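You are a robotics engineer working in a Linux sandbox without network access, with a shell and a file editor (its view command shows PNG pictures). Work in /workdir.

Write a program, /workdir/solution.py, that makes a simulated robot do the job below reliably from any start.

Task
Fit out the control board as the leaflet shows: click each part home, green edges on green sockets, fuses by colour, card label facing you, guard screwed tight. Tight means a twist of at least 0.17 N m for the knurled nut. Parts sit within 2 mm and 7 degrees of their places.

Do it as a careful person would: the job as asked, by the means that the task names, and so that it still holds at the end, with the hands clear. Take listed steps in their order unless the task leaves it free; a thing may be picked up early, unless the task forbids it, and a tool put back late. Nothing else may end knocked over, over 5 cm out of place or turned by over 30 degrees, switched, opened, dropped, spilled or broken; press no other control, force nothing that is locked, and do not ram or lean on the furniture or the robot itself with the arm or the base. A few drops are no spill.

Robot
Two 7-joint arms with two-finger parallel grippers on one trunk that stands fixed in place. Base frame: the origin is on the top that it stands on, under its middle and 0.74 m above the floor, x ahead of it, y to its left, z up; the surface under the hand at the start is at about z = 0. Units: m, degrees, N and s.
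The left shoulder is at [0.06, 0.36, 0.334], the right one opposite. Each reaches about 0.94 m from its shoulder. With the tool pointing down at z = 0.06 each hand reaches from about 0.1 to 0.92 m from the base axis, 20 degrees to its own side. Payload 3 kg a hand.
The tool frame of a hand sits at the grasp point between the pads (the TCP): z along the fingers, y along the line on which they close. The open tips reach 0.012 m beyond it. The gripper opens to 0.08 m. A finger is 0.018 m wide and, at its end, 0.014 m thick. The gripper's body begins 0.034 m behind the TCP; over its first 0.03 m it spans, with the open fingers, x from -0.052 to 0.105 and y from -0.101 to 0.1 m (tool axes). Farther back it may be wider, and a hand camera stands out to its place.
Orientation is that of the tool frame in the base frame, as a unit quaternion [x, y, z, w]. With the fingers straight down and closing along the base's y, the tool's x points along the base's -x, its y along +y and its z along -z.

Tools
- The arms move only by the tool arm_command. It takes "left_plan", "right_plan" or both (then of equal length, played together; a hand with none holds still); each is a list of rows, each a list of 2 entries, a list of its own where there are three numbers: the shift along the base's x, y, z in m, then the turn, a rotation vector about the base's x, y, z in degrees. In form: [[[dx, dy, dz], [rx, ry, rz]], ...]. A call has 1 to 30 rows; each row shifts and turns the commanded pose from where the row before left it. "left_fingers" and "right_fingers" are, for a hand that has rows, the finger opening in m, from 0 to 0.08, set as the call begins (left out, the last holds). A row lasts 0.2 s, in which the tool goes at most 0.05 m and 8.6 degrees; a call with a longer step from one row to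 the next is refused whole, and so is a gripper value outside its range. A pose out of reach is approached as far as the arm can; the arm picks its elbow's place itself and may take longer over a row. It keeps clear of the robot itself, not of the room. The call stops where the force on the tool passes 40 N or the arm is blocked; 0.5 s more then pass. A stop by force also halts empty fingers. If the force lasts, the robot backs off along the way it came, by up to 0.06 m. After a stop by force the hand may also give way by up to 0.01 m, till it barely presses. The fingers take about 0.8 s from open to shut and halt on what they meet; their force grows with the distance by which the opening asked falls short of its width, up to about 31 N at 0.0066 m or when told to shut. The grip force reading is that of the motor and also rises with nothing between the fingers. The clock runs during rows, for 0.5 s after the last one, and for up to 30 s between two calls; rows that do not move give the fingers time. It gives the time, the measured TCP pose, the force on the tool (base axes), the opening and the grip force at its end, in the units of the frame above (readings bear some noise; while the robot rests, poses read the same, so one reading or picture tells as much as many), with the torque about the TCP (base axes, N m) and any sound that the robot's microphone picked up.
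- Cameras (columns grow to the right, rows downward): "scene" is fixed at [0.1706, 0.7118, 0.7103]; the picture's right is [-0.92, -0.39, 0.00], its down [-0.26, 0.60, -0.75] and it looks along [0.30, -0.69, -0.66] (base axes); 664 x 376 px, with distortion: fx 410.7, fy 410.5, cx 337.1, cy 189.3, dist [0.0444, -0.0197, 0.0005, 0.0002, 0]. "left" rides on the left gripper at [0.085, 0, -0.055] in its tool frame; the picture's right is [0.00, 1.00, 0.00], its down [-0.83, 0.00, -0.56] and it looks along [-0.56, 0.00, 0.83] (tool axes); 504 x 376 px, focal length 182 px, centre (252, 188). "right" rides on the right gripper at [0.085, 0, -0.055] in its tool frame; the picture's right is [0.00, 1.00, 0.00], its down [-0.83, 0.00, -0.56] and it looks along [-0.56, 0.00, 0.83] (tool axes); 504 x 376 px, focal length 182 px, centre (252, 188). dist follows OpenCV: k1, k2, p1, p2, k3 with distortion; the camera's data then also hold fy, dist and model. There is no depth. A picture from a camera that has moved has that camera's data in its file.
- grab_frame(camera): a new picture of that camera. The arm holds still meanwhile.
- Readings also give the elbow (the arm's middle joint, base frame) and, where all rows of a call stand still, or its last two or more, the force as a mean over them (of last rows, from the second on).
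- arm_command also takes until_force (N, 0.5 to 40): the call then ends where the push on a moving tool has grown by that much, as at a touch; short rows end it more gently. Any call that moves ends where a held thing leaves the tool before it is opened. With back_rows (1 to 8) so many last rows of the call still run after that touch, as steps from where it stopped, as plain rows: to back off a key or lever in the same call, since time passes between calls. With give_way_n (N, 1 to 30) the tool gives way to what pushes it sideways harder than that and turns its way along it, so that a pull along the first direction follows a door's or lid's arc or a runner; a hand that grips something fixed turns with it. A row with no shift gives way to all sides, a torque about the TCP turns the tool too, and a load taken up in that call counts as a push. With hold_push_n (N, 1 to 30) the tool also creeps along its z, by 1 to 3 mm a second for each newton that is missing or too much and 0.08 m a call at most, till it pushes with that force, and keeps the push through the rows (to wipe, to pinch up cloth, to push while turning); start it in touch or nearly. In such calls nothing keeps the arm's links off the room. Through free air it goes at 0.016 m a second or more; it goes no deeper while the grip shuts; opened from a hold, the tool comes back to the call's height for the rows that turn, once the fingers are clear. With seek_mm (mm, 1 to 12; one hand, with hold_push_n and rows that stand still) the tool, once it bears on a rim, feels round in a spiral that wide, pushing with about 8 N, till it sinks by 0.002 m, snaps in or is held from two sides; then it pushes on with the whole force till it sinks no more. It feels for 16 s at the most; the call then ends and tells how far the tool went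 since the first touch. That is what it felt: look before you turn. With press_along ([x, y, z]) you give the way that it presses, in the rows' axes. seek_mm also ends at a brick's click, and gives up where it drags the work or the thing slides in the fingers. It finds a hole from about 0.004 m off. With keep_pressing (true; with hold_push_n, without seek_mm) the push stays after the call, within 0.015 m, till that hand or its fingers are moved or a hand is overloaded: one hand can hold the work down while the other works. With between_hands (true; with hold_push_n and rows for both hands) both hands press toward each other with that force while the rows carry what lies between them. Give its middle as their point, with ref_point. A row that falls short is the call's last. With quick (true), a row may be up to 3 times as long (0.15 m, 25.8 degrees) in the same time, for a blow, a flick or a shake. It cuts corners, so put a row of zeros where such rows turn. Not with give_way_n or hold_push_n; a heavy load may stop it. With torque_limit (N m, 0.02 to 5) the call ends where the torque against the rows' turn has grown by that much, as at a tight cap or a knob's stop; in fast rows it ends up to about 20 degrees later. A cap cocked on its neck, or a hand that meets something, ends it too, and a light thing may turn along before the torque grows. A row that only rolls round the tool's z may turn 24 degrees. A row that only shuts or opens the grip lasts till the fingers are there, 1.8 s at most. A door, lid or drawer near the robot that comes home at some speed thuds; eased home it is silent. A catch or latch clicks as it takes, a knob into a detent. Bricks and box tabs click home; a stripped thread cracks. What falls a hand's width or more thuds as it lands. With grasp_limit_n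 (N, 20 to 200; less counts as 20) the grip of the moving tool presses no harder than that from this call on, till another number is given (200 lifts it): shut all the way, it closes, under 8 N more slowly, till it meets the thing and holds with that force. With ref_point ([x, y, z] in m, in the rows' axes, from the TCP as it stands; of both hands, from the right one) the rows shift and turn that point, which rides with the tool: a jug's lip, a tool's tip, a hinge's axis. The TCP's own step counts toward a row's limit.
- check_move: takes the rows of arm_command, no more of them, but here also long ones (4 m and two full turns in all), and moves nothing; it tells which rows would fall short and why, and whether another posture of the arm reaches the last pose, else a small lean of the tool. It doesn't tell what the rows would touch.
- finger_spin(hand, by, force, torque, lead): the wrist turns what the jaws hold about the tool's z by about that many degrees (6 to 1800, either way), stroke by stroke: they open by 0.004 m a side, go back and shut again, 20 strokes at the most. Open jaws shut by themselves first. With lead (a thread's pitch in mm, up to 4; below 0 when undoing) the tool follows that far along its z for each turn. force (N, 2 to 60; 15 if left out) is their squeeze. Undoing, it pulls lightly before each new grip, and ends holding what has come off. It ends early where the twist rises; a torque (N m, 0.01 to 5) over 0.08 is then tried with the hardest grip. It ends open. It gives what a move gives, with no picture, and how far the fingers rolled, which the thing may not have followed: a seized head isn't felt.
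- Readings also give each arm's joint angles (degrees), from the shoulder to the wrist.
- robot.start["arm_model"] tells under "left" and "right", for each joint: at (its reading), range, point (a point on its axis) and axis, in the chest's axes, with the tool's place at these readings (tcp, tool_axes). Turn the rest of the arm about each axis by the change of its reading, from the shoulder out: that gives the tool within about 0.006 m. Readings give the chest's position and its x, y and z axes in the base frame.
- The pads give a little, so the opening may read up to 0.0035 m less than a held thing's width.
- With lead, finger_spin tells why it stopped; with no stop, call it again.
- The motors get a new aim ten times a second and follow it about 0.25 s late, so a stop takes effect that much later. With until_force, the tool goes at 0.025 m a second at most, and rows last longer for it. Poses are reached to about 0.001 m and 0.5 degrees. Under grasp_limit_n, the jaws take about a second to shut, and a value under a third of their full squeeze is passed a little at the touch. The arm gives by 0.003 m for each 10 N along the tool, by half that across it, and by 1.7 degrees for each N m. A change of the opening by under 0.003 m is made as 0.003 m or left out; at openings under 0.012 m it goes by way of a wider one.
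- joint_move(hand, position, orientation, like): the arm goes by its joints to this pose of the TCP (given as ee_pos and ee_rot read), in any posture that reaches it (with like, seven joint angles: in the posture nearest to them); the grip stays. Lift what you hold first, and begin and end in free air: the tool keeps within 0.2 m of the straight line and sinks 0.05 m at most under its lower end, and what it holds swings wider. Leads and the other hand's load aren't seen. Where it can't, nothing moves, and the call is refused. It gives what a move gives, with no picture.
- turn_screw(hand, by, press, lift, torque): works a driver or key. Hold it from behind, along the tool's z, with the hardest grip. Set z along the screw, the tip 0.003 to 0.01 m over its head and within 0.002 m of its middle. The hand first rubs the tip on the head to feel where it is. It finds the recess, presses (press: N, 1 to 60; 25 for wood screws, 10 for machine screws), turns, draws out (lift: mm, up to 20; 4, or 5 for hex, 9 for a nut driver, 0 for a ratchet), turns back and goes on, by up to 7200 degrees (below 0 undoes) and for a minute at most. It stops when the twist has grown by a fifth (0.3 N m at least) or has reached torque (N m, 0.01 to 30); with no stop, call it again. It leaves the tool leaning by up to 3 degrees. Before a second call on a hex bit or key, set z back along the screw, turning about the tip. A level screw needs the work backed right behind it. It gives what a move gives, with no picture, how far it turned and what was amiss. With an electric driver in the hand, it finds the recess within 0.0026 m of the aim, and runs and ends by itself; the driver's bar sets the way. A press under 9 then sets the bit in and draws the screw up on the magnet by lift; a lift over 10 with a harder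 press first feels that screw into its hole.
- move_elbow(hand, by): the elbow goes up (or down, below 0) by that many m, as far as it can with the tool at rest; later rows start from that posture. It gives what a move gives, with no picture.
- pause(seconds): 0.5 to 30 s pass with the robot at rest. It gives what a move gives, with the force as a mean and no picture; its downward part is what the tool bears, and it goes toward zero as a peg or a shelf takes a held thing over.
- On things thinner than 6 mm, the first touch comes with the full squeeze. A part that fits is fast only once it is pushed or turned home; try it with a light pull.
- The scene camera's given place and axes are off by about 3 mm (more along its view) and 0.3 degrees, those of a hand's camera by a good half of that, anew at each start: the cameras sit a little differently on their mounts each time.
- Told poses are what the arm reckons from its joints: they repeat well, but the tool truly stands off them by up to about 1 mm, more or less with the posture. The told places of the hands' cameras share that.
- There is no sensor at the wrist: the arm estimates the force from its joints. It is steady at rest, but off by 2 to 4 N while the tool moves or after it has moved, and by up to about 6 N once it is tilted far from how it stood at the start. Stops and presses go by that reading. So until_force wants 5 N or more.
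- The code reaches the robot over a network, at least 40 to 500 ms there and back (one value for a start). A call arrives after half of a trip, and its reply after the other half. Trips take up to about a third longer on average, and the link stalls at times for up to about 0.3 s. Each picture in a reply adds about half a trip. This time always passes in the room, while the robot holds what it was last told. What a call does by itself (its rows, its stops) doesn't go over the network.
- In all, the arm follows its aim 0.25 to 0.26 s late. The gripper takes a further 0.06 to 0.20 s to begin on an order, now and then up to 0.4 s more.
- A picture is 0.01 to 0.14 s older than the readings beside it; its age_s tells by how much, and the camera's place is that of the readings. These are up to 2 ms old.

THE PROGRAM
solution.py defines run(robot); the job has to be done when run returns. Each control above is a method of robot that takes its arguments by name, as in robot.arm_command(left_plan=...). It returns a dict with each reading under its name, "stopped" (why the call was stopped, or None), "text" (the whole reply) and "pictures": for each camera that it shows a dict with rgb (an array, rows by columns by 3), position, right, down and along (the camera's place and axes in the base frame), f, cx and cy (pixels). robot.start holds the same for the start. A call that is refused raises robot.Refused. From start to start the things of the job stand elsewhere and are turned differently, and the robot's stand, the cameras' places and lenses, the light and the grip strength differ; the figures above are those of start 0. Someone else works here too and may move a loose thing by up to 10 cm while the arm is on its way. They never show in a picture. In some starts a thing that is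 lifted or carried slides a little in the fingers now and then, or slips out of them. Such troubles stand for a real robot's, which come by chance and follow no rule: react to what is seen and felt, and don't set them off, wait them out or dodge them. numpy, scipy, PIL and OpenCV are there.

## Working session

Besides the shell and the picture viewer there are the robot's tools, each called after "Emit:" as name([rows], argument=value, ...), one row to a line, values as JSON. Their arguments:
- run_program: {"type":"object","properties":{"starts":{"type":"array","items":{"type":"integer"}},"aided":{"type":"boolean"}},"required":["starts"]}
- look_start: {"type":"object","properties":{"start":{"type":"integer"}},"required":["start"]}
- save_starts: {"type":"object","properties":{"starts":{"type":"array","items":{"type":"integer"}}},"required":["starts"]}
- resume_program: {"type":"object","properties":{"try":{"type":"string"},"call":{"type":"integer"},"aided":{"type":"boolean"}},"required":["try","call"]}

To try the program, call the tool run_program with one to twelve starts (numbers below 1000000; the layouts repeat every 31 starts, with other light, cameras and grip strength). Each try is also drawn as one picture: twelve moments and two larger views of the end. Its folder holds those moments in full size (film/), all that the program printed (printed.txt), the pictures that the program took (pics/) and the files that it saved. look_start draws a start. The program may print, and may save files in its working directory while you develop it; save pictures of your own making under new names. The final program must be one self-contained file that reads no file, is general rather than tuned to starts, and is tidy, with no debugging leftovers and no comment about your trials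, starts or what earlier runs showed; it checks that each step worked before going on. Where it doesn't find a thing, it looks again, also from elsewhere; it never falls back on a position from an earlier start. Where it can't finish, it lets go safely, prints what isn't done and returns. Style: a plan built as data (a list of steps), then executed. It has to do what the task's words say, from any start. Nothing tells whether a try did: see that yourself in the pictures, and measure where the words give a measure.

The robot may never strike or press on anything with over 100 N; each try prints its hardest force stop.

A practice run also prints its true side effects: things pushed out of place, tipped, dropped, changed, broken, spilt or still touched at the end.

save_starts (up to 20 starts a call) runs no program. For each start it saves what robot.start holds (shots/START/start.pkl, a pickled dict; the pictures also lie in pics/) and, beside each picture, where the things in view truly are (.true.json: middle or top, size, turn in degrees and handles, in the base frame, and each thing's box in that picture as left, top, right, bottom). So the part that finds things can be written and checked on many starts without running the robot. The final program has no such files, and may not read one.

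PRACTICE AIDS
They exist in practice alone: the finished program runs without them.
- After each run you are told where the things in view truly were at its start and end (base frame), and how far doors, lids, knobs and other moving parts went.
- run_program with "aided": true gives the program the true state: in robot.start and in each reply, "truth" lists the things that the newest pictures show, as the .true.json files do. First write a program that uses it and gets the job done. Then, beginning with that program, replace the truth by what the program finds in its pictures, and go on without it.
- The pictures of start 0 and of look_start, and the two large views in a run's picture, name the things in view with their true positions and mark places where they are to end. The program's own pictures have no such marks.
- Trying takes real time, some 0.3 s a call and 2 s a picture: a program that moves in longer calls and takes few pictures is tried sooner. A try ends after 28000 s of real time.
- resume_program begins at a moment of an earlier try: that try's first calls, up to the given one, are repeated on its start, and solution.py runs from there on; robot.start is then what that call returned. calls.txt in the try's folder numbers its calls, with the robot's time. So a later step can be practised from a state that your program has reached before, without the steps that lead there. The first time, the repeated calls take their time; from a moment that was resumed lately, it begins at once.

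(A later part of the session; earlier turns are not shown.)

```bash
cd /workdir; cat src/a_math.py src/b_render.py src/c_space.py
```

```text
"""Fits out the control board: drivers, fuses, wireless module, memory card, guard and nuts."""
import contextlib
import functools
import heapq
import itertools
import re
from dataclasses import dataclass, field, replace

import cv2
import numpy as np
from scipy.spatial.transform import Rotation

MM = 0.001


# ---------------------------------------------------------------- frames

def _rotation(i, j, degrees):
    a = np.radians(np.asarray(degrees, float))
    R = np.zeros(a.shape + (3, 3))
    R[..., 3 - i - j, 3 - i - j] = 1
    R[..., i, i] = R[..., j, j] = np.cos(a)
    R[..., j, i] = np.sin(a)
    R[..., i, j] = -np.sin(a)
    return R


def Rx(degrees):
    return _rotation(1, 2, degrees)


def Ry(degrees):
    return _rotation(2, 0, degrees)


def Rz(degrees):
    return _rotation(0, 1, degrees)


def turn_between(R0, R1):
    """The rotation vector, in degrees and base axes, that takes R0 to R1."""
    return Rotation.from_matrix(R1 @ R0.T).as_rotvec(degrees=True)


def turn_by(vector):
    return Rotation.from_rotvec(vector, degrees=True).as_matrix()


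def heading(R):
    """The direction of the first axis, seen from above."""
    return np.degrees(np.arctan2(R[1, 0], R[0, 0]))


def norm(vector):
    return float(np.linalg.norm(vector))


def unit(vector):
    return vector / (norm(vector) + 1e-12)


class Pose:
    """A rigid frame: position p in metres and axes R."""

    def __init__(self, p=(0, 0, 0), R=np.eye(3)):
        self.p = np.array(p, float)
        self.R = np.array(R, float)

    def __matmul__(self, other):
        if isinstance(other, Pose):
            return Pose(self.p + self.R @ other.p, self.R @ other.R)
        return np.asarray(other) @ self.R.T + self.p

    def inverse(self):
        return Pose(-self.R.T @ self.p, self.R.T)

    def shifted(self, shift):
        return Pose(self.p + shift, self.R)

    def raised(self, by):
        return self.shifted((0, 0, by))

    def backed(self, by):
        return self.shifted(-by * self.R[:, 2])

    def turned(self, R):
        return Pose(self.p, R @ self.R)


def at(x, y, z, R=np.eye(3)):
    """A pose whose position is given in millimetres."""
    return Pose(np.array([x, y, z]) * MM, R)


X, Y, Z = UPRIGHT = np.eye(3)
DOWN = np.diag([-1.0, 1.0, -1.0])       # the tool pointing down, its camera toward the robot


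# ---------------------------------------------------------------- meshes and model fitting

COLOURS = {                                   # as seen on a top face, over the table's own colour
    'table': (1.0, 1.0, 1.0), 'red': (1.05, 0.25, 0.27), 'black': (0.25, 0.23, 0.22), 'green': (0.40, 0.98, 0.42),
    'blue': (0.42, 0.60, 1.28), 'yellow': (1.55, 1.45, 0.48), 'brass': (1.18, 0.95, 0.40), 'white': (1.5, 1.5, 1.5),
    'steel': (1.3, 1.33, 1.4), 'teal': (0.15, 0.80, 0.75), 'navy': (0.62, 0.64, 0.95), 'slot': (0.3, 0.25, 0.2),
    'pad': (0.4, 0.4, 0.4), 'label': (1.6, 1.6, 1.6), 'pin': (1.45, 1.30, 0.75), 'mirror': (0.9, 0.3, 0.18),
    'mint': (0.75, 1.25, 0.75)}
MATERIALS = list(COLOURS)
FACINGS = np.vstack([np.eye(3), -np.eye(3)])


class Mesh:
    """Convex quads, each with a label for its material and for the way it faces."""

    def __init__(self, quads, labels):
        self.quads, self.labels = quads, labels

    def __add__(self, other):
        return Mesh(np.vstack([self.quads, other.quads]), np.r_[self.labels, other.labels])

    def placed(self, pose):
        return Mesh(pose @ self.quads, self.labels)

    @property
    def normals(self):
        q = self.quads
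        n = np.cross(q[:, 2] - q[:, 0], q[:, 3] - q[:, 1])
        return n / np.linalg.norm(n, axis=1, keepdims=True)


NOTHING = Mesh(np.zeros((0, 4, 3)), np.zeros(0, int))


def joined(*meshes):
    return sum(meshes, NOTHING)


def faces(material, quads):
    mesh = Mesh(np.array(quads, float) * MM, None)
    mesh.labels = 6 * MATERIALS.index(material) + np.argmax(mesh.normals @ FACINGS.T + 1e-6 * np.arange(6), axis=1)
    return mesh


def walls(outline, z0, z1):
    return [[(*a, z0), (*b, z0), (*b, z1), (*a, z1)] for a, b in zip(outline, np.roll(outline, -1, 0))]


def rectangle(x, y, long_x, long_y):
    return np.array([[-1, -1], [1, -1], [1, 1], [-1, 1]]) * [long_x / 2, long_y / 2] + [x, y]


def circle(x, y, diameter, sides=12):
    a = np.arange(sides) * 2 * np.pi / sides
    return np.stack([np.cos(a), np.sin(a)], 1) * diameter / 2 + [x, y]


def box(material, x, y, long_x, long_y, z0, z1):
    outline = rectangle(x, y, long_x, long_y)
    lids = [[(*c, z1) for c in outline], [(*c, z0) for c in outline[::-1]]]
    return faces(material, walls(outline, z0, z1) + lids)


def tube(material, outer, inner, z0, z1, lining=None):
    """A prism with a hole through it."""
    rings = list(zip(outer, np.roll(outer, -1, 0), np.roll(inner, -1, 0), inner))
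    lids = [[(*c, z1) for c in ring] for ring in rings] + [[(*c, z0) for c in ring[::-1]] for ring in rings]
    return faces(material, walls(outer, z0, z1) + lids) + faces(lining or material, walls(inner[::-1], z0, z1))


def rod(material, x, y, diameter, z0, z1, sides=8):
    outline = circle(x, y, diameter, sides)
    top = [[(*c, z1) for c in outline[[0, i, i + 1, i + 2]]] for i in range(1, sides - 2, 2)]
    return faces(material, walls(outline, z0, z1) + top)


class View:
    """A picture, over the table's own colour, with its camera and whatever stands in its way."""

    def __init__(self, image, p, R, f, centre, blocker=NOTHING):
        self.image, self.p, self.R, self.f, self.centre = image, p, R, f, np.asarray(centre, float)
        self.size = np.array(image.shape[1::-1])
        self.whole = np.zeros(2, int), self.size
        self.blocker = blocker

    def project(self, points):
        c = (points - self.p) @ self.R.T
        return self.centre + self.f * c[..., :2] / np.maximum(c[..., 2:], 1e-3)

    def point_at(self, pixels, z):
        """Where the rays through these pixels meet the level z."""
        xy = (np.asarray(pixels) - self.centre) / self.f
        rays = np.concatenate([xy, np.ones_like(xy[..., :1])], -1) @ self.R
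        return self.p + rays * (z - self.p[2]) / np.minimum(rays[..., 2:], -1e-3)

    def window(self, mesh, margin):
        pixels = self.project(mesh.quads.reshape(-1, 3))
        low = np.clip(np.floor(pixels.min(0)) - margin, 0, self.size).astype(int)
        high = np.clip(np.ceil(pixels.max(0)) + margin, 0, self.size).astype(int)
        return low, high

    def crop(self, window):
        (u0, v0), (u1, v1) = window
        return self.image[v0:v1, u0:u1]

    def render(self, mesh, window, fine=1):
        """The label of the nearest face at each sample of the window; 0 where there is none."""
        low, high = window
        size = (high - low) * fine
        xs, ys = [((low[i] + (np.arange(size[i]) + 0.5) / fine - self.centre[i]) / self.f).astype(np.float32)
                  for i in (0, 1)]
        V = (mesh.quads - self.p) @ self.R.T
        normals = np.cross(V[:, 2] - V[:, 0], V[:, 3] - V[:, 1])
        offsets = (normals * V[:, 0]).sum(1) - 1e-18
        planes = np.concatenate([np.cross(np.roll(V, -1, 1), V), (normals / offsets[:, None])[:, None]], 1)
        planes = planes.astype(np.float32)
        pixels = (self.project(mesh.quads) - low) * fine
        first = np.clip(pixels.min(1), 0, size).astype(int)
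        last = np.clip(pixels.max(1) + 1, 0, size).astype(int)
        labels = np.zeros(size[::-1], np.int32)
        nearness = np.zeros(size[::-1], np.float32)
        for i in np.flatnonzero((offsets < 0) & (last > first).all(1)):
            rows, columns = slice(first[i, 1], last[i, 1]), slice(first[i, 0], last[i, 0])
            a = planes[i, :, :, None]
            t = (a[:, 0] * xs[columns])[:, None] + (a[:, 1] * ys[rows] + a[:, 2])[:, :, None]
            hit = (t[:4].min(0) >= 0) & (t[4] > nearness[rows, columns])
            np.copyto(nearness[rows, columns], t[4], where=hit)
            np.copyto(labels[rows, columns], mesh.labels[i], where=hit)
        return labels


def expected_colours(mesh):
    """The colour that each label should show, darker the less its faces look upward."""
    colours = np.repeat(np.array(list(COLOURS.values()), np.float32), 6, axis=0)
    shade = np.ones(len(colours), np.float32)
    shade[mesh.labels] = 0.55 + 0.45 * mesh.normals[:, 2].clip(-0.3)
    return colours * shade[:, None]


def blurred(image, sigma):
    return cv2.GaussianBlur(image, (0, 0), sigma) if sigma else image


def shrunk(image, fine):
    return cv2.resize(image, (image.shape[1] // fine, image.shape[0] // fine), interpolation=cv2.INTER_AREA)


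def grown(mask, pixels):
    kernel = cv2.getStructuringElement(cv2.MORPH_ELLIPSE, (2 * pixels + 1,) * 2)
    return cv2.dilate(mask.astype(np.uint8), kernel) > 0


OPPONENT = np.array([[0.35, 0.35, 0.35], [0.7, -0.7, 0], [0.4, 0.4, -0.8]], np.float32)
LENS_BLUR = 0.55


class Comparison:
    """One picture against a model and its surroundings, edge by edge, with the model's colours fitted to it."""

    def __init__(self, view, mesh, context, scale, fine):
        self.view, self.context, self.scale, self.fine = view, context, scale, fine
        self.window = view.window(mesh, int(4 + 3 * scale))
        self.usable = (self.window[1] - self.window[0]).min() > 4
        if self.usable:
            self.mask = grown(view.render(mesh, self.window) > 0, int(2 + 1.5 * scale))
            hidden = view.render(mesh + Mesh(view.blocker.quads, 0 * view.blocker.labels - 1), self.window) < 0
            self.mask &= ~grown(hidden, int(1 + scale))
            self.usable = self.mask.sum() > 30
        if self.usable:
            self.seen = self.edges(view.crop(self.window) @ OPPONENT.T, 0)
            self.misfit = self.fit_colours(mesh + context)

    def edges(self, image, lens=LENS_BLUR):
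        image = blurred(image, np.hypot(self.scale, lens))
        return (image - blurred(image, 2.0 + 1.5 * self.scale))[self.mask]

    def fit_colours(self, mesh):
        """Fits each label's colour, within reason, and returns what is left unexplained."""
        labels = self.view.render(mesh, self.window, self.fine)
        self.colours = expected_colours(mesh) @ OPPONENT.T
        behind = self.mask & (labels[::self.fine, ::self.fine] == 0)
        if behind.any():
            self.colours[0] = OPPONENT @ np.median(self.view.crop(self.window)[behind], 0)
        shown = np.flatnonzero(np.bincount(labels.ravel()))
        basis = np.stack([self.edges(shrunk((labels == k).astype(np.float32), self.fine)) for k in shown], 1)
        guess = basis @ self.colours[shown]
        prior = self.colours[shown] * np.clip((guess * self.seen).sum() / ((guess * guess).sum() + 1e-9), 0.5, 1.5)
        energy = (basis * basis).sum(0)
        stiffness = 0.15 * energy + 0.01 * energy.mean() + 1e-4
        self.weights = np.ones(len(basis), np.float32)
        for _ in range(2):
            weighted = basis.T * self.weights
            change = np.linalg.solve(weighted @ basis + np.diag(stiffness), weighted @ (self.seen - basis @ prior))
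            self.residual = self.seen - basis @ (prior + change)
            errors = (self.residual ** 2).sum(1)
            self.noise = errors.mean() + 1e-9
            self.weights = 1 / (1 + errors / (3 * self.noise))
        self.colours[shown] = prior + change
        return errors.sum() + stiffness @ (change ** 2).sum(1)

    def predicted(self, mesh):
        image = np.take(self.colours, self.view.render(mesh + self.context, self.window, self.fine), axis=0)
        return self.edges(shrunk(image, self.fine))


def fit_model(views, build, spread, steps, scales, fine=3, context=NOTHING):
    """Finds the offsets x at which the mesh build(x) lies on the pictures.

    spread tells how far each offset is expected to go, and steps moves it by about half a pixel.
    Returns x, and the share and the amount of the edges there that only the mesh explains."""
    x = np.zeros(len(spread))
    for scale in scales:
        compared = [Comparison(view, build(x), context, scale, min(fine, 2) if scale > 1 else fine) for view in views]
        compared = [c for c in compared if c.usable]
        if not compared:
            return x, 0.0, 0.0
        H = np.diag(1 / np.square(spread))
        g = -H @ x
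        nudged = [(build(x + step), build(x - step), 2 * step.sum()) for step in np.diag(steps)]
        for c in compared:
            J = np.stack([(c.predicted(ahead) - c.predicted(behind)).ravel() / span for ahead, behind, span in nudged])
            weighted = J * np.repeat(c.weights, 3) / (c.noise * 6 * (1 + scale ** 2))
            H, g = H + weighted @ J.T, g + weighted @ c.residual.ravel()
        change = np.linalg.solve(H, g)
        x = x + 1.2 * change / max(1, np.abs(change / steps).max() / (3 + 3 * scale))
    without = sum(c.fit_colours(context) for c in compared)
    amount = without - sum(c.misfit for c in compared)
    return x, amount / without, amount


def mount_shift(pictures):
    """How far a hand's camera sits off its told place, in its own axes, from where it sees the open pads."""
    grey = np.max([picture['rgb'].mean(2) for picture in pictures], 0).astype(np.float32)
    kernel = np.ones((21, 21), np.uint8)
    middles = []
    for left in (125, 299):
        patch = cv2.resize(grey[222:302, left:left + 80], None, fx=4, fy=4)
        dark = (patch < np.percentile(patch, [15, 50]).mean()).astype(np.uint8)
        _, blobs, stats, _ = cv2.connectedComponentsWithStats(cv2.morphologyEx(dark, cv2.MORPH_OPEN, kernel))
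        dark = (blobs == 1 + np.argmax(stats[1:, 4])).astype(np.uint8)
        rim = (2 * patch < cv2.erode(patch, kernel) + cv2.dilate(patch, kernel)) & (cv2.dilate(dark, kernel) > 0)
        rows, columns = np.nonzero(rim | (cv2.erode(dark, kernel[:13, :13]) > 0))
        middles.append([left + (columns.mean() + 0.5) / 4, 222 + (rows.mean() + 0.5) / 4])
    first = pictures[0]
    rays = (np.array(middles) - [first['cx'], first['cy']]) / first['f']
    seen = np.r_[rays.mean(0), 1] * PAD_SPAN / (rays[1, 0] - rays[0, 0])
    return np.clip(PAD_MIDDLE - seen, -6 * MM, 6 * MM)


PAD_SPAN = 90 * MM                                      # between the open pads' middles
PAD_MIDDLE = np.array([0.0, 38.1, 94.5]) * MM           # their mean place in the camera's axes


# ---------------------------------------------------------------- clearances

@dataclass
class Block:
    """A box, swollen round its z by radius: one without length and breadth is a cylinder."""
    pose: Pose
    half: np.ndarray
    radius: float = 0.0


def block(x, y, long_x, long_y, z0, z1, radius=0):
    return Block(at(x, y, (z0 + z1) / 2), np.array([long_x, long_y, z1 - z0]) * MM / 2, radius * MM)


def placed(blocks, pose):
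    return [Block(pose @ b.pose, b.half, b.radius) for b in blocks]


def balls_in(blocks):
    """Balls (x, y, z, radius) that fill the blocks."""
    balls = []
    for b in blocks:
        radius = np.clip(b.half.min() / 2, min(b.half.min(), 2.5 * MM), 16 * MM)
        lines = [np.linspace(-h, h, 1 + int(np.ceil(2 * h / max(1.5 * radius, 5 * MM)))) for h in b.half - radius]
        balls += [[*(b.pose @ np.array(point)), radius] for point in itertools.product(*lines)]
    return np.array(balls)


def carried(balls, poses):
    """The balls as they stand at each of the poses."""
    return np.array([np.c_[pose @ balls[:, :3], balls[:, 3]] for pose in poses])


def clearances(sets, blocks, far=0.03):
    """For each set of balls, its least distance from the blocks, up to far."""
    gaps = np.full(len(sets), far)
    low, high = (sets[..., :3] - sets[..., 3:]).min(1) - far, (sets[..., :3] + sets[..., 3:]).max(1) + far
    for b in blocks:
        reach = abs(b.pose.R) @ b.half + b.radius
        near = ((b.pose.p + reach > low) & (b.pose.p - reach < high)).all(1)
        if near.any():
            beyond = np.maximum(abs((sets[near, :, :3] - b.pose.p) @ b.pose.R) - b.half, 0)
            aside = np.maximum(np.hypot(beyond[..., 0], beyond[..., 1]) - b.radius, 0)
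            gaps[near] = np.minimum(gaps[near], (np.hypot(aside, beyond[..., 2]) - sets[near, :, 3]).min(1))
    return gaps


def gap_to(point, blocks):
    return clearances(np.array([[[*point, 0]]]), blocks)[0]
```

```bash
cd /workdir; cat src/d_models.py
```

```text
# ---------------------------------------------------------------- the things (millimetres, z up from the table)

PCB_TOP, SOCKET_TOP, CARD_SLOT_TOP, POST_TOP, STUD_TOP = 14.6, 23.1, 28.6, 46, 62


def socket(material, x, y, outer, inner, top=SOCKET_TOP, sides=None):
    inside, outside = rectangle(x, y, *inner), rectangle(x, y, *outer)
    body = tube(sides or material, outside, inside, PCB_TOP, top - 0.2) + box('slot', x, y, *inner, PCB_TOP, PCB_TOP + 1)
    return body + tube(material, outside, inside, top - 0.2, top)


def socket_pair(x, y, apart):
    return joined(*[socket(colour, x, y + side * apart / 2, (23.1, 5.2), (20.7, 2.4))
                    for colour, side in (('green', 1), ('black', -1))])


DRIVER_YS = [-56, -28, 0, 28, 56]
FRONT_X, MODULE_Y, BLUE_Y, YELLOW_Y, CARD_Y, POST_Y = -58, -8, 72, 38, -62, 85
BOARD_MESH = joined(
    box('white', -28, 0, 135.2, 209.6, 0, 3.2), box('red', -28, 0, 120, 196, 13, PCB_TOP),
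    box('black', -29, -29, 13.8, 13.8, PCB_TOP, 16), box('white', -30, -47, 4, 10, PCB_TOP, 17.3),
    *[socket_pair(0, y, 12.7) + rod('steel', 24, y, 7, PCB_TOP, 20.7) for y in DRIVER_YS],
    socket_pair(FRONT_X, MODULE_Y, 22.9),
    socket('blue', FRONT_X, BLUE_Y, (10, 24.4), (3.2, 16.7)), socket('yellow', FRONT_X, YELLOW_Y, (10, 24.4), (3.2, 16.7)),
    socket('white', FRONT_X, CARD_Y, (8, 30.2), (4.3, 26.2), CARD_SLOT_TOP, 'mirror'),
    *[rod('mirror', 0, y, 10.2, PCB_TOP, POST_TOP - 0.2, 6) + rod('brass', 0, y, 10.2, POST_TOP - 0.2, POST_TOP, 6)
      + rod('steel', 0, y, 6, POST_TOP, STUD_TOP) + box('white', -28, np.sign(y) * 116, 23.2, 21.6, 0, 3.2)
      for y in (-POST_Y, POST_Y)])
BOARD_BLOCKS = [
    block(-28, 0, 136, 256, 0, 3), block(-28, 0, 120, 196, 0, 16), block(0, 0, 24, 130, 0, SOCKET_TOP),
    block(24, 0, 8, 120, 0, 20.7), block(FRONT_X, MODULE_Y, 24, 29, 0, SOCKET_TOP), block(FRONT_X, 55, 10, 59, 0, SOCKET_TOP),
    block(FRONT_X, CARD_Y, 8, 30.2, 0, CARD_SLOT_TOP), *[block(0, y, 0, 0, 0, STUD_TOP, 5) for y in (-POST_Y, POST_Y)]]

RACK_FLOOR = 4.8
RACK_SLOTS = [(-50, 17, 12.5), (0, 17, 12.5), (50, 26, 18)]          # x, length, top
RACK_MESH = joined(box('white', 0, 0, 150, 32, 0, RACK_FLOOR), *[
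    tube('white', rectangle(x, 0, long + 6, 10), rectangle(x, 0, long, 3), RACK_FLOOR, top, 'slot')
    for x, long, top in RACK_SLOTS])
RACK_BLOCKS = [block(0, 0, 150, 32, 0, RACK_FLOOR)] + [block(x, 0, long + 6, 10, 0, top) for x, long, top in RACK_SLOTS]

LEAFLET_FACE = at(-96.5, 0, 0, Ry(30))          # its z runs up the sheet, which leans away
LEAFLET_MESH = box('white', 1, 0, 2, 420, 0, 306).placed(LEAFLET_FACE) + box('white', 76, 0, 41, 420, 0, 265)
LEAFLET_BLOCKS = placed([block(22, 0, 56, 440, 0, 312)], LEAFLET_FACE) + [block(76, 0, 60, 440, 0, 270)]
LEAFLET_PICTURES = [(136, 224, 100, 55), (0, 220, 82, 42), (-155, 217, 88, 45), (139, 130, 110, 55), (19, 130, 95, 52),
                    (-135, 125, 66, 32), (136, 34, 66, 32), (0, 48, 98, 50), (-135, 43, 98, 55)]

STAND_MESH = joined(
    rod('black', 0, 0, 98, 0, 70, 12), box('black', -28, 0, 186, 48, 70, 104), rod('black', 0, 0, 50, 104, 500),
    *[rod('white', 50, y, 170, 0, 420, 12) + box('white', -20, y, 150, 190, 0, 20) for y in (-360, 360)])
MAST_BLOCKS = [block(0, 0, 0, 0, 0, 84, 50), block(-28, 0, 186, 48, 84, 104), block(0, 0, 0, 0, 0, 1000, 27)]
BASE_BLOCKS = [b for y in (-360, 360) for b in (block(20, y, 80, 0, 0, 140, 72), block(-20, y, 150, 190, 0, 20),
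                                                block(60, y, 0, 0, 140, 400, 70))]


def pin_rows(apart):
    """The green and the black pin row of a plug-in part."""
    return joined(*[
        joined(box(colour, x, 0, 2.6, 20.4, 6, 8.2), box(colour, x, 0, 2.5, 20.4, 10.2, 12.1),
               *[box('pin', x, (i - 3.5) * 2.54, 0.9, 0.9, 0, 6) for i in range(8)])
        for colour, x in (('green', -apart / 2), ('black', apart / 2))])


def fuse_mesh(colour):
    return joined(box(colour, 0, 0, 18, 4, 6.4, 17), box(colour, 0, 0, 19, 5.2, 17, 19.4),
                  *[box('steel', x, 0, 5.3, 0.8, 0, 6.4) for x in (-4.7, 4.7)])


DRIVER_MESH = joined(
    pin_rows(12.7), box('white', 0, 0, 15.2, 20.6, 8.2, 10.2), box('mint', -7.65, 0, 0.1, 20.4, 8.2, 10.2),
    box('blue', 0, 0, 9, 13.2, 10.2, 13.8), *[box('blue', 0, i * 3, 9, 1.2, 13.8, 23.9) for i in range(-2, 3)])
MODULE_MESH = joined(pin_rows(22.9), box('navy', 0, 0, 25.4, 32, 8.2, 10.2), box('steel', 0, -3, 17, 16.2, 10.2, 12.7))
CARD_MESH = box('black', 0, 0, 24, 2.1, 0, 32) + box('label', 0, -1.1, 21, 0.1, 8.5, 30.5)
NUT_MESH = joined(*[tube('brass', circle(0, 0, wide, 16), circle(0, 0, 6.1, 16), z0, z1, 'slot')
                    for wide, z0, z1 in ((12, 0, 4.5), (23.8, 4.5, 14.3))])
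GUARD_MESH = joined(
    *[box('teal', 0, y, 155, 4.5, 0, 10) for y in (-16.75, 16.75)],
    *[box('teal', x, 0, 3.7, 29, 0, 10) for x in (-75.65, -42.5, -14.2, 14.2, 42.5, 75.65)],
    *[tube('teal', circle(x, 0, 22.6), circle(x, 0, 7.5), 0, 10) for x in (-POST_Y, POST_Y)])


CAMERA = at(85, 0, -55, np.array([[0, 1, 0], [-0.827, 0, -0.5622], [-0.5622, 0, 0.827]]).T)     # in the tool frame


def pads_mesh(opening):
    return joined(*[box('pad', 0, side * (opening / 2 / MM + 7), 18, 14, -7, 11) for side in (-1, 1)])


def knuckles_mesh(opening):
    """The rest of what a hand's camera sees of that hand, in the tool frame."""
    return joined(box('white', 0, 0, 42, 200, -90, -34),
                  *[box('white', 0, side * (opening / 2 / MM + 16), 20, 21, -36, -7) for side in (-1, 1)])


def hand_blocks(opening):
    """The fingers, body, camera, camera mount and flange, in the tool frame."""
    gap = opening / 2 / MM
    fingers = [block(0, side * (gap + out), 18, thick, z0, z1) for side in (-1, 1)
               for out, thick, z0, z1 in ((7, 14, -7, 12), (12, 16, -20, -7), (17, 20, -36, -20))]
    body = [block(0, 0, 48, 204, -66, -33), block(0, 0, 62, 204, -106, -62), block(0, 0, 96, 96, -160, -104)]
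    return fingers + body + placed([block(0, 0, 48, 48, -28, 2)], CAMERA) + [block(55, 0, 70, 46, -95, -58), block(-37, 0, 30, 44, -90, -41)]


@dataclass(eq=False)
class Grasp:
    """The tool's pose in a part's frame, and the part's width between the jaws."""
    pose: Pose
    width: float
    cost: float = 0.0
    slack: float = 0.0          # how much narrower it may get as it turns square to the pads


def grasp(tcp, along, camera, width, cost=0.0):
    """A grasp with the fingers pointing along one axis and the camera standing out toward another."""
    return Grasp(at(*tcp, np.array([camera, np.cross(along, camera), along]).T), width * MM, cost)


def grasps_from_above(z, width, yaws=(0, 180), tilt=0):
    """Grasps with the TCP at the height z, closing along the part's y, leaning about a point near the pads' middle."""
    return [Grasp(at(0, 0, z - 4, Rz(yaw) @ Ry(tilt) @ DOWN).backed(4 * MM), width * MM, 1.5 * abs(tilt)) for yaw in yaws]


def grasps_from_beside(axis, reach, z, width, lean=0):
    """Grasps of a part's lower end from either side, which leave its top to the other hand."""
    c, s = np.cos(np.radians(lean)), np.sin(np.radians(lean))
    return [grasp(out * reach + z * Z, s * Z - c * out, -c * Z - s * out, width) for out in (axis, -axis)]


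def grasps_from_below(axis, z, width):
    return [grasp(z * Z, Z, side * np.cross(axis, Z), width, 20) for side in (1, -1)]


@dataclass(eq=False)
class Kind:
    """A kind of thing. A part's frame has z up from its lower end as it sits on the board."""
    name: str
    mesh: Mesh
    rests: list                                     # (way it can lie, degrees after which it looks the same again)
    fitting: list = field(default_factory=list)     # grasps in which it can be put in its place
    passing: list = field(default_factory=list)     # grasps from which the other hand can take it in one of those
    yaws: tuple = (0,)                              # the turns with which it fits its place
    blocks: list = None

    def __post_init__(self):
        self.corners = np.unique(self.mesh.quads.reshape(-1, 3), axis=0)
        self.middle = (self.corners.min(0) + self.corners.max(0)) / 2
        self.blocks = self.blocks or [Block(Pose(self.middle), np.ptp(self.corners, axis=0) / 2)]

    def settled(self, R):
        """The attitude in which it comes to rest from R."""
        up = max((rest[2] for rest, _ in self.rests), key=lambda up: up @ R[2])
        return R @ turn_by(np.degrees(np.arccos(min(up @ R[2], 1))) * unit(np.cross(up, R[2]))) if up @ R[2] > 0.85 else R

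    def lying(self, R, spot, level=0.0):
        """Its pose when it rests at that level, turned by R, with its middle over the spot."""
        x, y = np.asarray(spot[:2]) - (R @ self.middle)[:2]
        return Pose((x, y, level - (self.corners @ R[2]).min()), R)


ROUND = tuple(range(0, 360, 15))

DRIVER = Kind(
    'stepper driver', DRIVER_MESH,
    [(R, 360) for R in (Ry(105) @ Rz(180), Ry(105), UPRIGHT, Rx(180), Rx(105), Rx(-105))],
    grasps_from_above(26.5, 12.5),
    grasps_from_beside(X, 7.2, 3.4, 20.4) + grasps_from_beside(Y, 6, 1.8, 15.2, 5) + grasps_from_below(Y, 0.4, 20.4))
BLUE_FUSE, YELLOW_FUSE = (Kind(
    colour + ' fuse', fuse_mesh(colour), [(Rx(87), 360), (UPRIGHT, 180), (Ry(88), 360)],
    grasps_from_above(26.2, 4.6), grasps_from_beside(Y, 10, 2.6, 17.5, 2) + grasps_from_beside(X, 7, 2, 4.6),
    (0, 180))
    for colour in ('blue', 'yellow'))
MODULE = Kind(
    'wireless module', MODULE_MESH, [(R, 360) for R in (UPRIGHT, Rx(180), Ry(88), Ry(-88))],
    grasps_from_above(17.7, 31.6), grasps_from_below(X, 0, 25.6))
CARD = Kind(
    'memory card', CARD_MESH, [(Rx(90), 180), (Rx(-90), 360)],
    [grasp for tilt in (0, 15, -15, 30, -30, 45) for grasp in grasps_from_above(31.2 + abs(tilt) / 15, 2.1, tilt=tilt)],
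    grasps_from_beside(Y, 12, 7, 24, 2))
GUARD = Kind('guard', GUARD_MESH, [(UPRIGHT, 180)], grasps_from_above(14.5, 37.6), yaws=(0, 180))
NUT = Kind(
    'knurled nut', NUT_MESH, [(UPRIGHT, 1), (Rx(180), 1), (Ry(90), 360)], grasps_from_above(14.5, 24.6, ROUND),
    grasps_from_beside(X, 8, 5, 24.6, 30) + grasps_from_below(X, 0, 24.6) + grasps_from_below(Y, 0, 24.6),
    blocks=[block(0, 0, 0, 0, 0, 14, 12.4)])
SMALL_KINDS = [DRIVER, BLUE_FUSE, YELLOW_FUSE, MODULE, NUT]
BOARD = Kind('board', BOARD_MESH, [(UPRIGHT, 360)], blocks=BOARD_BLOCKS)
RACK = Kind('rack', RACK_MESH, [(UPRIGHT, 180)], blocks=RACK_BLOCKS)
LEAFLET = Kind('leaflet', LEAFLET_MESH, [(UPRIGHT, 360)], blocks=LEAFLET_BLOCKS)


@dataclass(eq=False)
class Thing:
    kind: Kind
    pose: Pose
    share: float = 1.0          # of the edges round it that its model explains
    amount: float = 0.0

    @property
    def mesh(self):
        return self.kind.mesh.placed(self.pose)

    @property
    def blocks(self):
        return placed(self.kind.blocks, self.pose)

    @property
    def middle(self):
        return self.pose @ self.kind.middle

    @property
    def level(self):
        """How high above the table it rests."""
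        lowest = (self.pose @ self.kind.corners)[:, 2].min()
        return lowest if lowest > 2 * MM else 0.0

    @property
    def merit(self):
        """The evidence for it, marked down unless it lies in its usual way."""
        return self.amount * (1.0 if self.pose.R[2] @ self.kind.rests[0][0][2] > 0.9 else 0.85)
```

```bash
cd /workdir; cat src/e_seeing.py
```

```text
# ---------------------------------------------------------------- finding things

TABLE_LOW, TABLE_HIGH = np.array([0.0, -0.60]), np.array([0.72, 0.68])                         # the part that is searched


def table_colour(pictures):
    return np.median(np.vstack([picture['rgb'][:240:4, ::4].reshape(-1, 3) for picture in pictures]), 0)


def hand_view(picture, opening, mount, white):
    """A hand camera's picture as a View. It also bears the tool's pose and the jaws' opening."""
    u, _, vt = np.linalg.svd([picture['right'], picture['down'], picture['along']])
    R = u @ vt
    tool = Pose(picture['position'], R.T) @ CAMERA.inverse()
    view = View((picture['rgb'] / white).astype(np.float32), picture['position'] + R.T @ mount, R, picture['f'],
                (picture['cx'], picture['cy']), (pads_mesh(opening) + knuckles_mesh(opening)).placed(tool))
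    view.tool, view.opening = tool, opening
    return view


def contrast(view, others):
    """How each pixel differs from the bare table round it, in opponent colours, and where nothing is in the way."""
    clear = ~covered(view, view.blocker + others, 4)
    table = np.ones_like(view.image)
    for tint, low, high, sigma in ((0.16, 0.5, 1.5, 40), (0.10, 0.72, 1.13, 14)):
        ratio = view.image / table
        plain = np.ptp(ratio, axis=2) / ratio.mean(2).clip(0.05) < tint
        weight = (clear & plain & (ratio.mean(2) > low) & (ratio.mean(2) < high)).astype(np.float32)[..., None]
        sums = cv2.resize(blurred(shrunk(np.dstack([view.image * weight, weight]), 4), sigma / 4), tuple(view.size))
        table = (sums[..., :3] + 0.02 * table) / (sums[..., 3:] + 0.02)
    return (view.image / table - 1) @ OPPONENT.T * clear[..., None], clear


def discount(view, known):
    """Notes what lies behind any small part in the picture, and takes what that accounts for off its contrast."""
    labels = view.render(known, view.whole)
    colours = np.zeros((labels.max() + 1, 3), np.float32)
    for label in np.unique(labels[view.clear & (labels > 0)]):
        colours[label] = np.median(view.seen[view.clear & (labels == label)], 0)
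    view.behind, kernel = colours[labels], np.ones((3, 3), np.uint8)
    view.odd = view.seen - view.seen.clip(cv2.erode(view.behind, kernel), cv2.dilate(view.behind, kernel))


def sampled(image, pixels):
    pixels = (pixels - 0.5).astype(np.float32)
    return cv2.remap(image, pixels[..., 0], pixels[..., 1], cv2.INTER_LINEAR)


def best_first(things):
    return sorted(things, key=lambda thing: -thing.merit)


def at_rest(kind, spot, level=0.0, step=18):
    """The kind in each of its rests and turns, lying at that level over the spot."""
    return [Thing(kind, kind.lying(Rz(yaw) @ rest, spot, level)) for rest, period in kind.rests for yaw in range(0, period, step)]


def tumbled(kind, spot):
    """The kind in every attitude in which it may come to lie on other things, with its middle at the spot."""
    if kind is GUARD:
        turns = [Rz(yaw) @ Ry(pitch) for yaw in range(0, 180, 6) for pitch in range(-21, 22, 7)]
    else:
        turns = [Rz(yaw) @ Ry(tilt) @ Rz(roll) for yaw in range(0, 360, 24) for tilt in range(0, 181, 30)
                 for roll in range(0, 360 if tilt % 180 and kind is not NUT else 1, 30 if 30 < tilt < 150 else 45)]
    return [Thing(kind, Pose(spot - R @ kind.middle, R)) for R in turns]


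def matches(view, guesses, reach, fine=2):
    """Each of the guesses, which share a spot, at its best place within reach of that; the best first."""
    width, reach = np.array([0.007, reach]) * view.f / norm(view.p - guesses[0].middle)
    reach = int(reach) + 1
    odd = (view.odd - blurred(view.odd, width)) * view.clear[..., None]
    odd = cv2.copyMakeBorder(odd, reach, reach, reach, reach, cv2.BORDER_CONSTANT)
    found = []
    for thing in guesses:
        mesh, middle = thing.mesh, thing.middle
        low, high = window = view.window(mesh, int(1.5 * width))
        if (high - low).min() < 5:
            continue
        colours = (expected_colours(mesh) - 1) @ OPPONENT.T - view.behind[low[1]:high[1], low[0]:high[0]].mean((0, 1))
        colours[0] = 0
        template = shrunk(np.take(colours, view.render(mesh, window, fine), axis=0), fine)
        template = blurred(template, LENS_BLUR) - blurred(template, width)
        around = odd[low[1]:high[1] + 2 * reach, low[0]:high[0] + 2 * reach]
        _, overlap, _, place = cv2.minMaxLoc(cv2.matchTemplate(around, template, cv2.TM_CCORR))
        energy = float((template ** 2).sum()) + 1e-6
        gain = np.clip(overlap / energy, 0.5, 1.2)
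        moved = view.point_at(view.project(middle) + np.array(place) - reach, middle[2])
        found.append(Thing(thing.kind, thing.pose.shifted(moved - middle), amount=gain * (2 * overlap - gain * energy)))
    return best_first(found)


GREENS = [MATERIALS.index('green'), MATERIALS.index('mint')]
LYING = (8, 8, 0.5, 15)                 # how far a fit may go: mm along x, y, z, then degrees about z, x, y
LEANING = (8, 8, 4, 15, 12, 12)


def refined(views, thing, spread=LYING, scales=(1.6, 1.0, 0.6, 0.6), fine=3, context=NOTHING):
    """The thing fitted to the pictures."""
    middle = thing.middle
    pixel = min(norm(view.p - middle) / view.f for view in views)
    turn = np.degrees(pixel / np.linalg.norm(thing.kind.corners - thing.kind.middle, axis=1).max())

    def posed(x):
        R = turn_by(np.r_[x[4:], 0]) @ Rz(x[3]) if len(x) > 4 else Rz(x[3])
        return Pose(middle + x[:3] * MM, R) @ thing.pose.shifted(-middle)

    steps = np.array([pixel / MM] * 3 + [turn] * 3)[:len(spread)] * 0.6
    x, share, amount = fit_model(views, lambda x: thing.kind.mesh.placed(posed(x)), spread, steps, scales, fine, context)
    return Thing(thing.kind, posed(x), share, amount)


def refined_in_hand(view, load, context=NOTHING):
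    """The load, which can only slide and swing between the pads, fitted to its own hand's picture."""
    bare = View(view.image, view.p, view.R, view.f, view.centre, knuckles_mesh(view.opening).placed(view.tool))
    context += pads_mesh(view.opening).placed(view.tool)
    swing = np.degrees(0.4 * MM / np.linalg.norm(load.pose @ load.kind.corners, axis=1).max())

    def fitted(guess, scales, fine):
        def posed(x):
            return Pose(x[:3] * MM, Ry(x[3])) @ guess

        x, share, amount = fit_model([bare], lambda x: load.kind.mesh.placed(view.tool @ posed(x)), (1, 0.3, 1.3, 1),
                                     np.array([0.4, 0.4, 0.4, swing]), scales, fine, context)
        return Thing(load.kind, posed(x), share, amount)

    across = unit(np.cross(Y, load.middle - CAMERA.p))
    rough = [fitted(load.pose.shifted(across * slide * MM), (1.6, 1.0), 2) for slide in (0, -2, 2, -4, 4, -6.5, 6.5)]
    best = max(rough, key=lambda fit: fit.share - 10 * norm(fit.middle - load.middle))
    return fitted(best.pose, (1.0, 0.6, 0.6), 3)


def mark_fit(view, thing):
    """How well the picture bears out the thing's marks: a green and a black edge, or a light label."""
    mesh = thing.mesh
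    window = view.window(mesh, 1)
    if (window[1] - window[0]).min() < 3:
        return 0.0
    materials = view.render(mesh + Mesh(view.blocker.quads, 0 * view.blocker.labels), window, 2) // 6
    red, green, blue = view.crop(window).transpose(2, 0, 1)
    if thing.kind is CARD:
        wanted, seen = np.float32(materials == MATERIALS.index('label')), green - 0.7
    else:
        wanted = np.isin(materials, GREENS) - np.float32(materials == MATERIALS.index('black'))
        seen = (green - np.maximum(red, blue)) / (green + 0.1) - 0.15
    return float((shrunk(wanted, 2) * seen.clip(-0.15, 0.15)).sum())


def turned_about(thing):
    return replace(thing, pose=thing.pose @ Pose(R=Rz(180)))


def is_turned_about(views, thing, evidence):
    """Whether the pictures show the thing's marks on the other side than its pose has them."""
    keyed = thing.kind in (DRIVER, MODULE, CARD)
    return keyed and sum(mark_fit(view, turned_about(thing)) - mark_fit(view, thing) for view in views) > evidence


def right_way_round(views, thing, evidence=2):
    return turned_about(thing) if is_turned_about(views, thing, evidence) else thing


def colours_agree(views, thing):
    """Whether the pictures have the thing's own tints where it lies, rather than those of what is behind it."""
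    tints = ((expected_colours(thing.mesh) - 1) @ OPPONENT.T)[:, 1:]
    with_it = without = 0
    for view in views:
        labels = view.render(thing.mesh, view.whole)
        seen = view.seen[labels > 0, 1:]
        with_it += norm(seen - tints[labels[labels > 0]])
        without += norm(seen - view.behind[labels > 0, 1:])
    return with_it < 0.75 * without


def distinct(things, count):
    """The first few of the things that aren't near copies of one before them."""
    kept = []
    for thing in things:
        if not any(other.kind is thing.kind and norm(turn_between(other.pose.R, thing.pose.R)) < 25
                   and norm(other.middle - thing.middle) < 0.012 for other in kept):
            kept.append(thing)
        if len(kept) == count:
            break
    return kept


def best_views(views, point, count):
    """The pictures that show the point largest, with nothing of the hand before it."""
    def shows(view):
        u, v = view.project(point).astype(int)
        return 8 < u < view.size[0] - 8 and 8 < v < view.size[1] - 8 and view.clear[v - 6:v + 7, u - 6:u + 7].all()

    return sorted(filter(shows, views), key=lambda view: norm(view.p - point))[:count]


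def find_leaflet(views, others):
    """The leaflet's pose, from the red pictures printed on it; the other things' red doesn't count."""
    y, z = np.meshgrid(np.arange(-203, 210, 14), np.arange(7, 306, 14))
    red = np.any([(abs(y - py) < wide / 2) & (abs(z - pz) < high / 2) for py, pz, wide, high in LEAFLET_PICTURES], 0)
    points = LEAFLET_FACE @ (np.stack([0 * y, y, z], -1).reshape(-1, 3) * MM)
    weights = red.ravel() - red.mean()
    maps = []
    for view in views:
        redness = (view.image[..., 0] - view.image[..., 1:].max(2)) / (view.image[..., 0] + 0.2)
        maps.append(np.clip(redness * 6 - 0.5, 0, 1) * ~covered(view, view.blocker + others, 3))
    best = np.array([[0.60, 0.05, 0.0]])
    for spans, counts, sigma, keep in (((0.1, 0.45, 24), (11, 31, 9), 4, 25), ((0.012, 0.015, 3), (5, 3, 3), 2, 4),
                                       ((0.004, 0.008, 1.5), (5, 5, 5), 1.5, 1)):
        around = list(itertools.product(*[np.linspace(-s, s, n) for s, n in zip(spans, counts)]))
        tries = (best[:, None] + around).reshape(-1, 3)
        world = (points @ Rz(tries[:, 2]).transpose(0, 2, 1) + (tries * [1, 1, 0])[:, None]).astype(np.float32)
        scores = sum(sampled(blurred(red_map, sigma), view.project(world)) @ weights for view, red_map in zip(views, maps))
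        best = tries[np.argsort(-scores)[:keep]]
    return Pose(best[0] * [1, 1, 0], Rz(best[0, 2]))


def pixel_grid(view):
    return np.dstack(np.meshgrid(*map(np.arange, view.size))) + 0.5


def plan_view(views):
    """The pictures merged into one from straight above, two millimetres to the pixel."""
    size = np.round((TABLE_HIGH - TABLE_LOW)[::-1] / 0.002).astype(int)
    middle = (TABLE_HIGH + TABLE_LOW) / 2
    plan = View(np.zeros((size[1], size[0], 3), np.float32), np.r_[middle, 20.0], np.array([[0, 1.0, 0], [1, 0, 0], [0, 0, -1]]),
                20 / 0.002, size / 2)
    points = plan.point_at(pixel_grid(plan), 0.007)
    layers = np.array([sampled(view.odd, view.project(points)) for view in views])
    weights = np.array([(sampled(view.clear.astype(np.float32), view.project(points)) > 0.99)
                        / np.linalg.norm(points - view.p, axis=2) ** 6 for view in views])
    plan.seen = ((layers * weights[..., None]).sum(0) / (weights.sum(0)[..., None] + 1e-9)).astype(np.float32)
    plan.clear = weights.sum(0) > 0
    discount(plan, NOTHING)
    return plan


def find_large(views, plan, kind, step):
    """The one board, rack or guard anywhere on the table."""
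    guesses = matches(plan, at_rest(kind, plan.p, step=step), 0.64, fine=1)
    fits = [refined(near, guess, scales=(2.5, 1.5, 0.8, 0.6), fine=2) for guess in distinct(guesses, 4)
            if (near := best_views(views, guess.middle, 2))]
    return max(fits, key=lambda thing: thing.share, default=None)


def coloured(view):
    return np.hypot(view.seen[..., 1], view.seen[..., 2]) > 0.13


def covered(view, mesh, margin):
    return grown(view.render(mesh, view.whole) > 0, margin)


def small_spots(view, mask):
    """The middles of the mask's patches that have about the size of a part."""
    merged = cv2.morphologyEx(mask.astype(np.uint8), cv2.MORPH_CLOSE, np.ones((3, 3), np.uint8))
    _, _, stats, middles = cv2.connectedComponentsWithStats(merged)
    spots = []
    for (_, _, wide, high, area), middle in zip(stats[1:], middles[1:]):
        spot = view.point_at(middle + 0.5, 0.007)
        pixel = norm(spot - view.p) / view.f / MM
        if area * pixel ** 2 > 35 and max(wide, high) * pixel < 62:
            spots.append(spot)
    return spots


def lying_or_leaning(views, thing, context):
    """The thing fitted to the pictures, with another tilt and height only if that explains them much better."""
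    lying = refined(views, thing, LYING, (0.8, 0.6), context=context)
    leaning = refined(views, lying, LEANING, (1.2, 0.8, 0.8, 0.6), context=context)
    return leaning if leaning.amount > 1.1 * lying.amount else lying


def recognised(views, kinds, spot, level, context, reach=0.012):
    """What lies at the spot, and how: pairs of pictures suggest poses, until all of them bear one out."""
    fits = []
    for first in range(0, len(views), 2):
        pair, rough = views[first:first + 2], []
        for kind in kinds:
            found = [distinct(matches(view, at_rest(kind, spot, level), reach), 4) for view in pair]
            rough += [refined(pair, guess, LEANING if level else LYING, (1.2, 0.8), 2, context)
                      for guess in distinct(itertools.chain(*zip(*found)), 3 if len(kinds) > 1 else 5)]
        fits += [refined(views, fit, LYING, (0.8, 0.6, 0.6), 3, context) for fit in distinct(best_first(rough), 3)]
        if any(fit.share > 0.6 for fit in fits):
            break
    return right_way_round(views, best_first(fits)[0]) if fits else None


def tinted(colours, kind):
    """Where the colours have one of the kind's own tints; for the card, where they are black."""
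    strength = np.hypot(colours[..., 1], colours[..., 2])
    if kind is CARD:
        return (colours[..., 0] < -0.5) & (strength < 0.08)
    tints = [(OPPONENT @ COLOURS[MATERIALS[material]])[1:] for material in np.unique(kind.mesh.labels // 6)]
    return np.any([colours[..., 1:] @ unit(tint) > np.maximum(0.1, 0.87 * strength) for tint in tints if norm(tint) > 0.2], 0)


def stray_spots(views, kind, places, count):
    """The points over the places where most pictures have the kind's tints and the known things don't account for them."""
    points, size = places[:, None] + np.arange(0.004, 0.08, 0.004)[:, None] * Z, np.ptp(kind.corners, axis=0).max()
    votes = seeing = 0
    for view in views:
        new = tinted(view.seen, kind) & view.clear & ~grown(tinted(view.behind, kind), 2)
        pixels = view.project(points)
        votes += np.sqrt(sampled(blurred(np.float32(new), 0.2 * size * view.f / view.p[2]), pixels))
        seeing += sampled(np.float32(view.clear), pixels)
    votes, points, spots = (votes / (seeing + 1.5)).ravel(), points.reshape(-1, 3), []
    while len(spots) < count and votes.max() > 0.15:
        spots.append(points[votes.argmax()])
        votes[np.linalg.norm((points - spots[-1]) * [1, 1, 0.3], axis=1) < 0.8 * size] = 0
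    return spots


def found_tumbled(views, kind, spot, context):
    """The kind fitted to the pictures near the spot, however it lies there."""
    reach = np.ptp(kind.corners, axis=0).max() / 3
    found = [distinct(matches(view, tumbled(kind, spot), reach), 5) for view in views[:3]]
    rough = [refined(views[:3], guess, LEANING, (2.0, 1.4, 1.0, 0.8), 2, context) for guess in distinct(itertools.chain(*zip(*found)), 10)]
    fits = [refined(views, fit, LEANING, (1.2, 0.8, 0.6, 0.6), 3, context) for fit in distinct(best_first(rough), 3)]
    return right_way_round(views, best_first(fits)[0]) if fits else None


def card_in_rack(views, rack):
    """The card upright in either end slot."""
    near, ends = best_views(views, rack.middle, 4), [rack.pose @ at(x, 0, RACK_FLOOR).p for x in (-50, 50)]
    facing = rack.pose.R @ Rz(180 * (rack.pose.R[0, 1] < 0))
    fits = [refined(near, Thing(CARD, Pose(end, facing)), scales=(0.8, 0.6), context=RACK_MESH.placed(rack.pose @ Pose(R=Rz(turn))))
            for end, turn in zip(ends, (180, 0))]
    return right_way_round(views, best_first(fits)[0])
```

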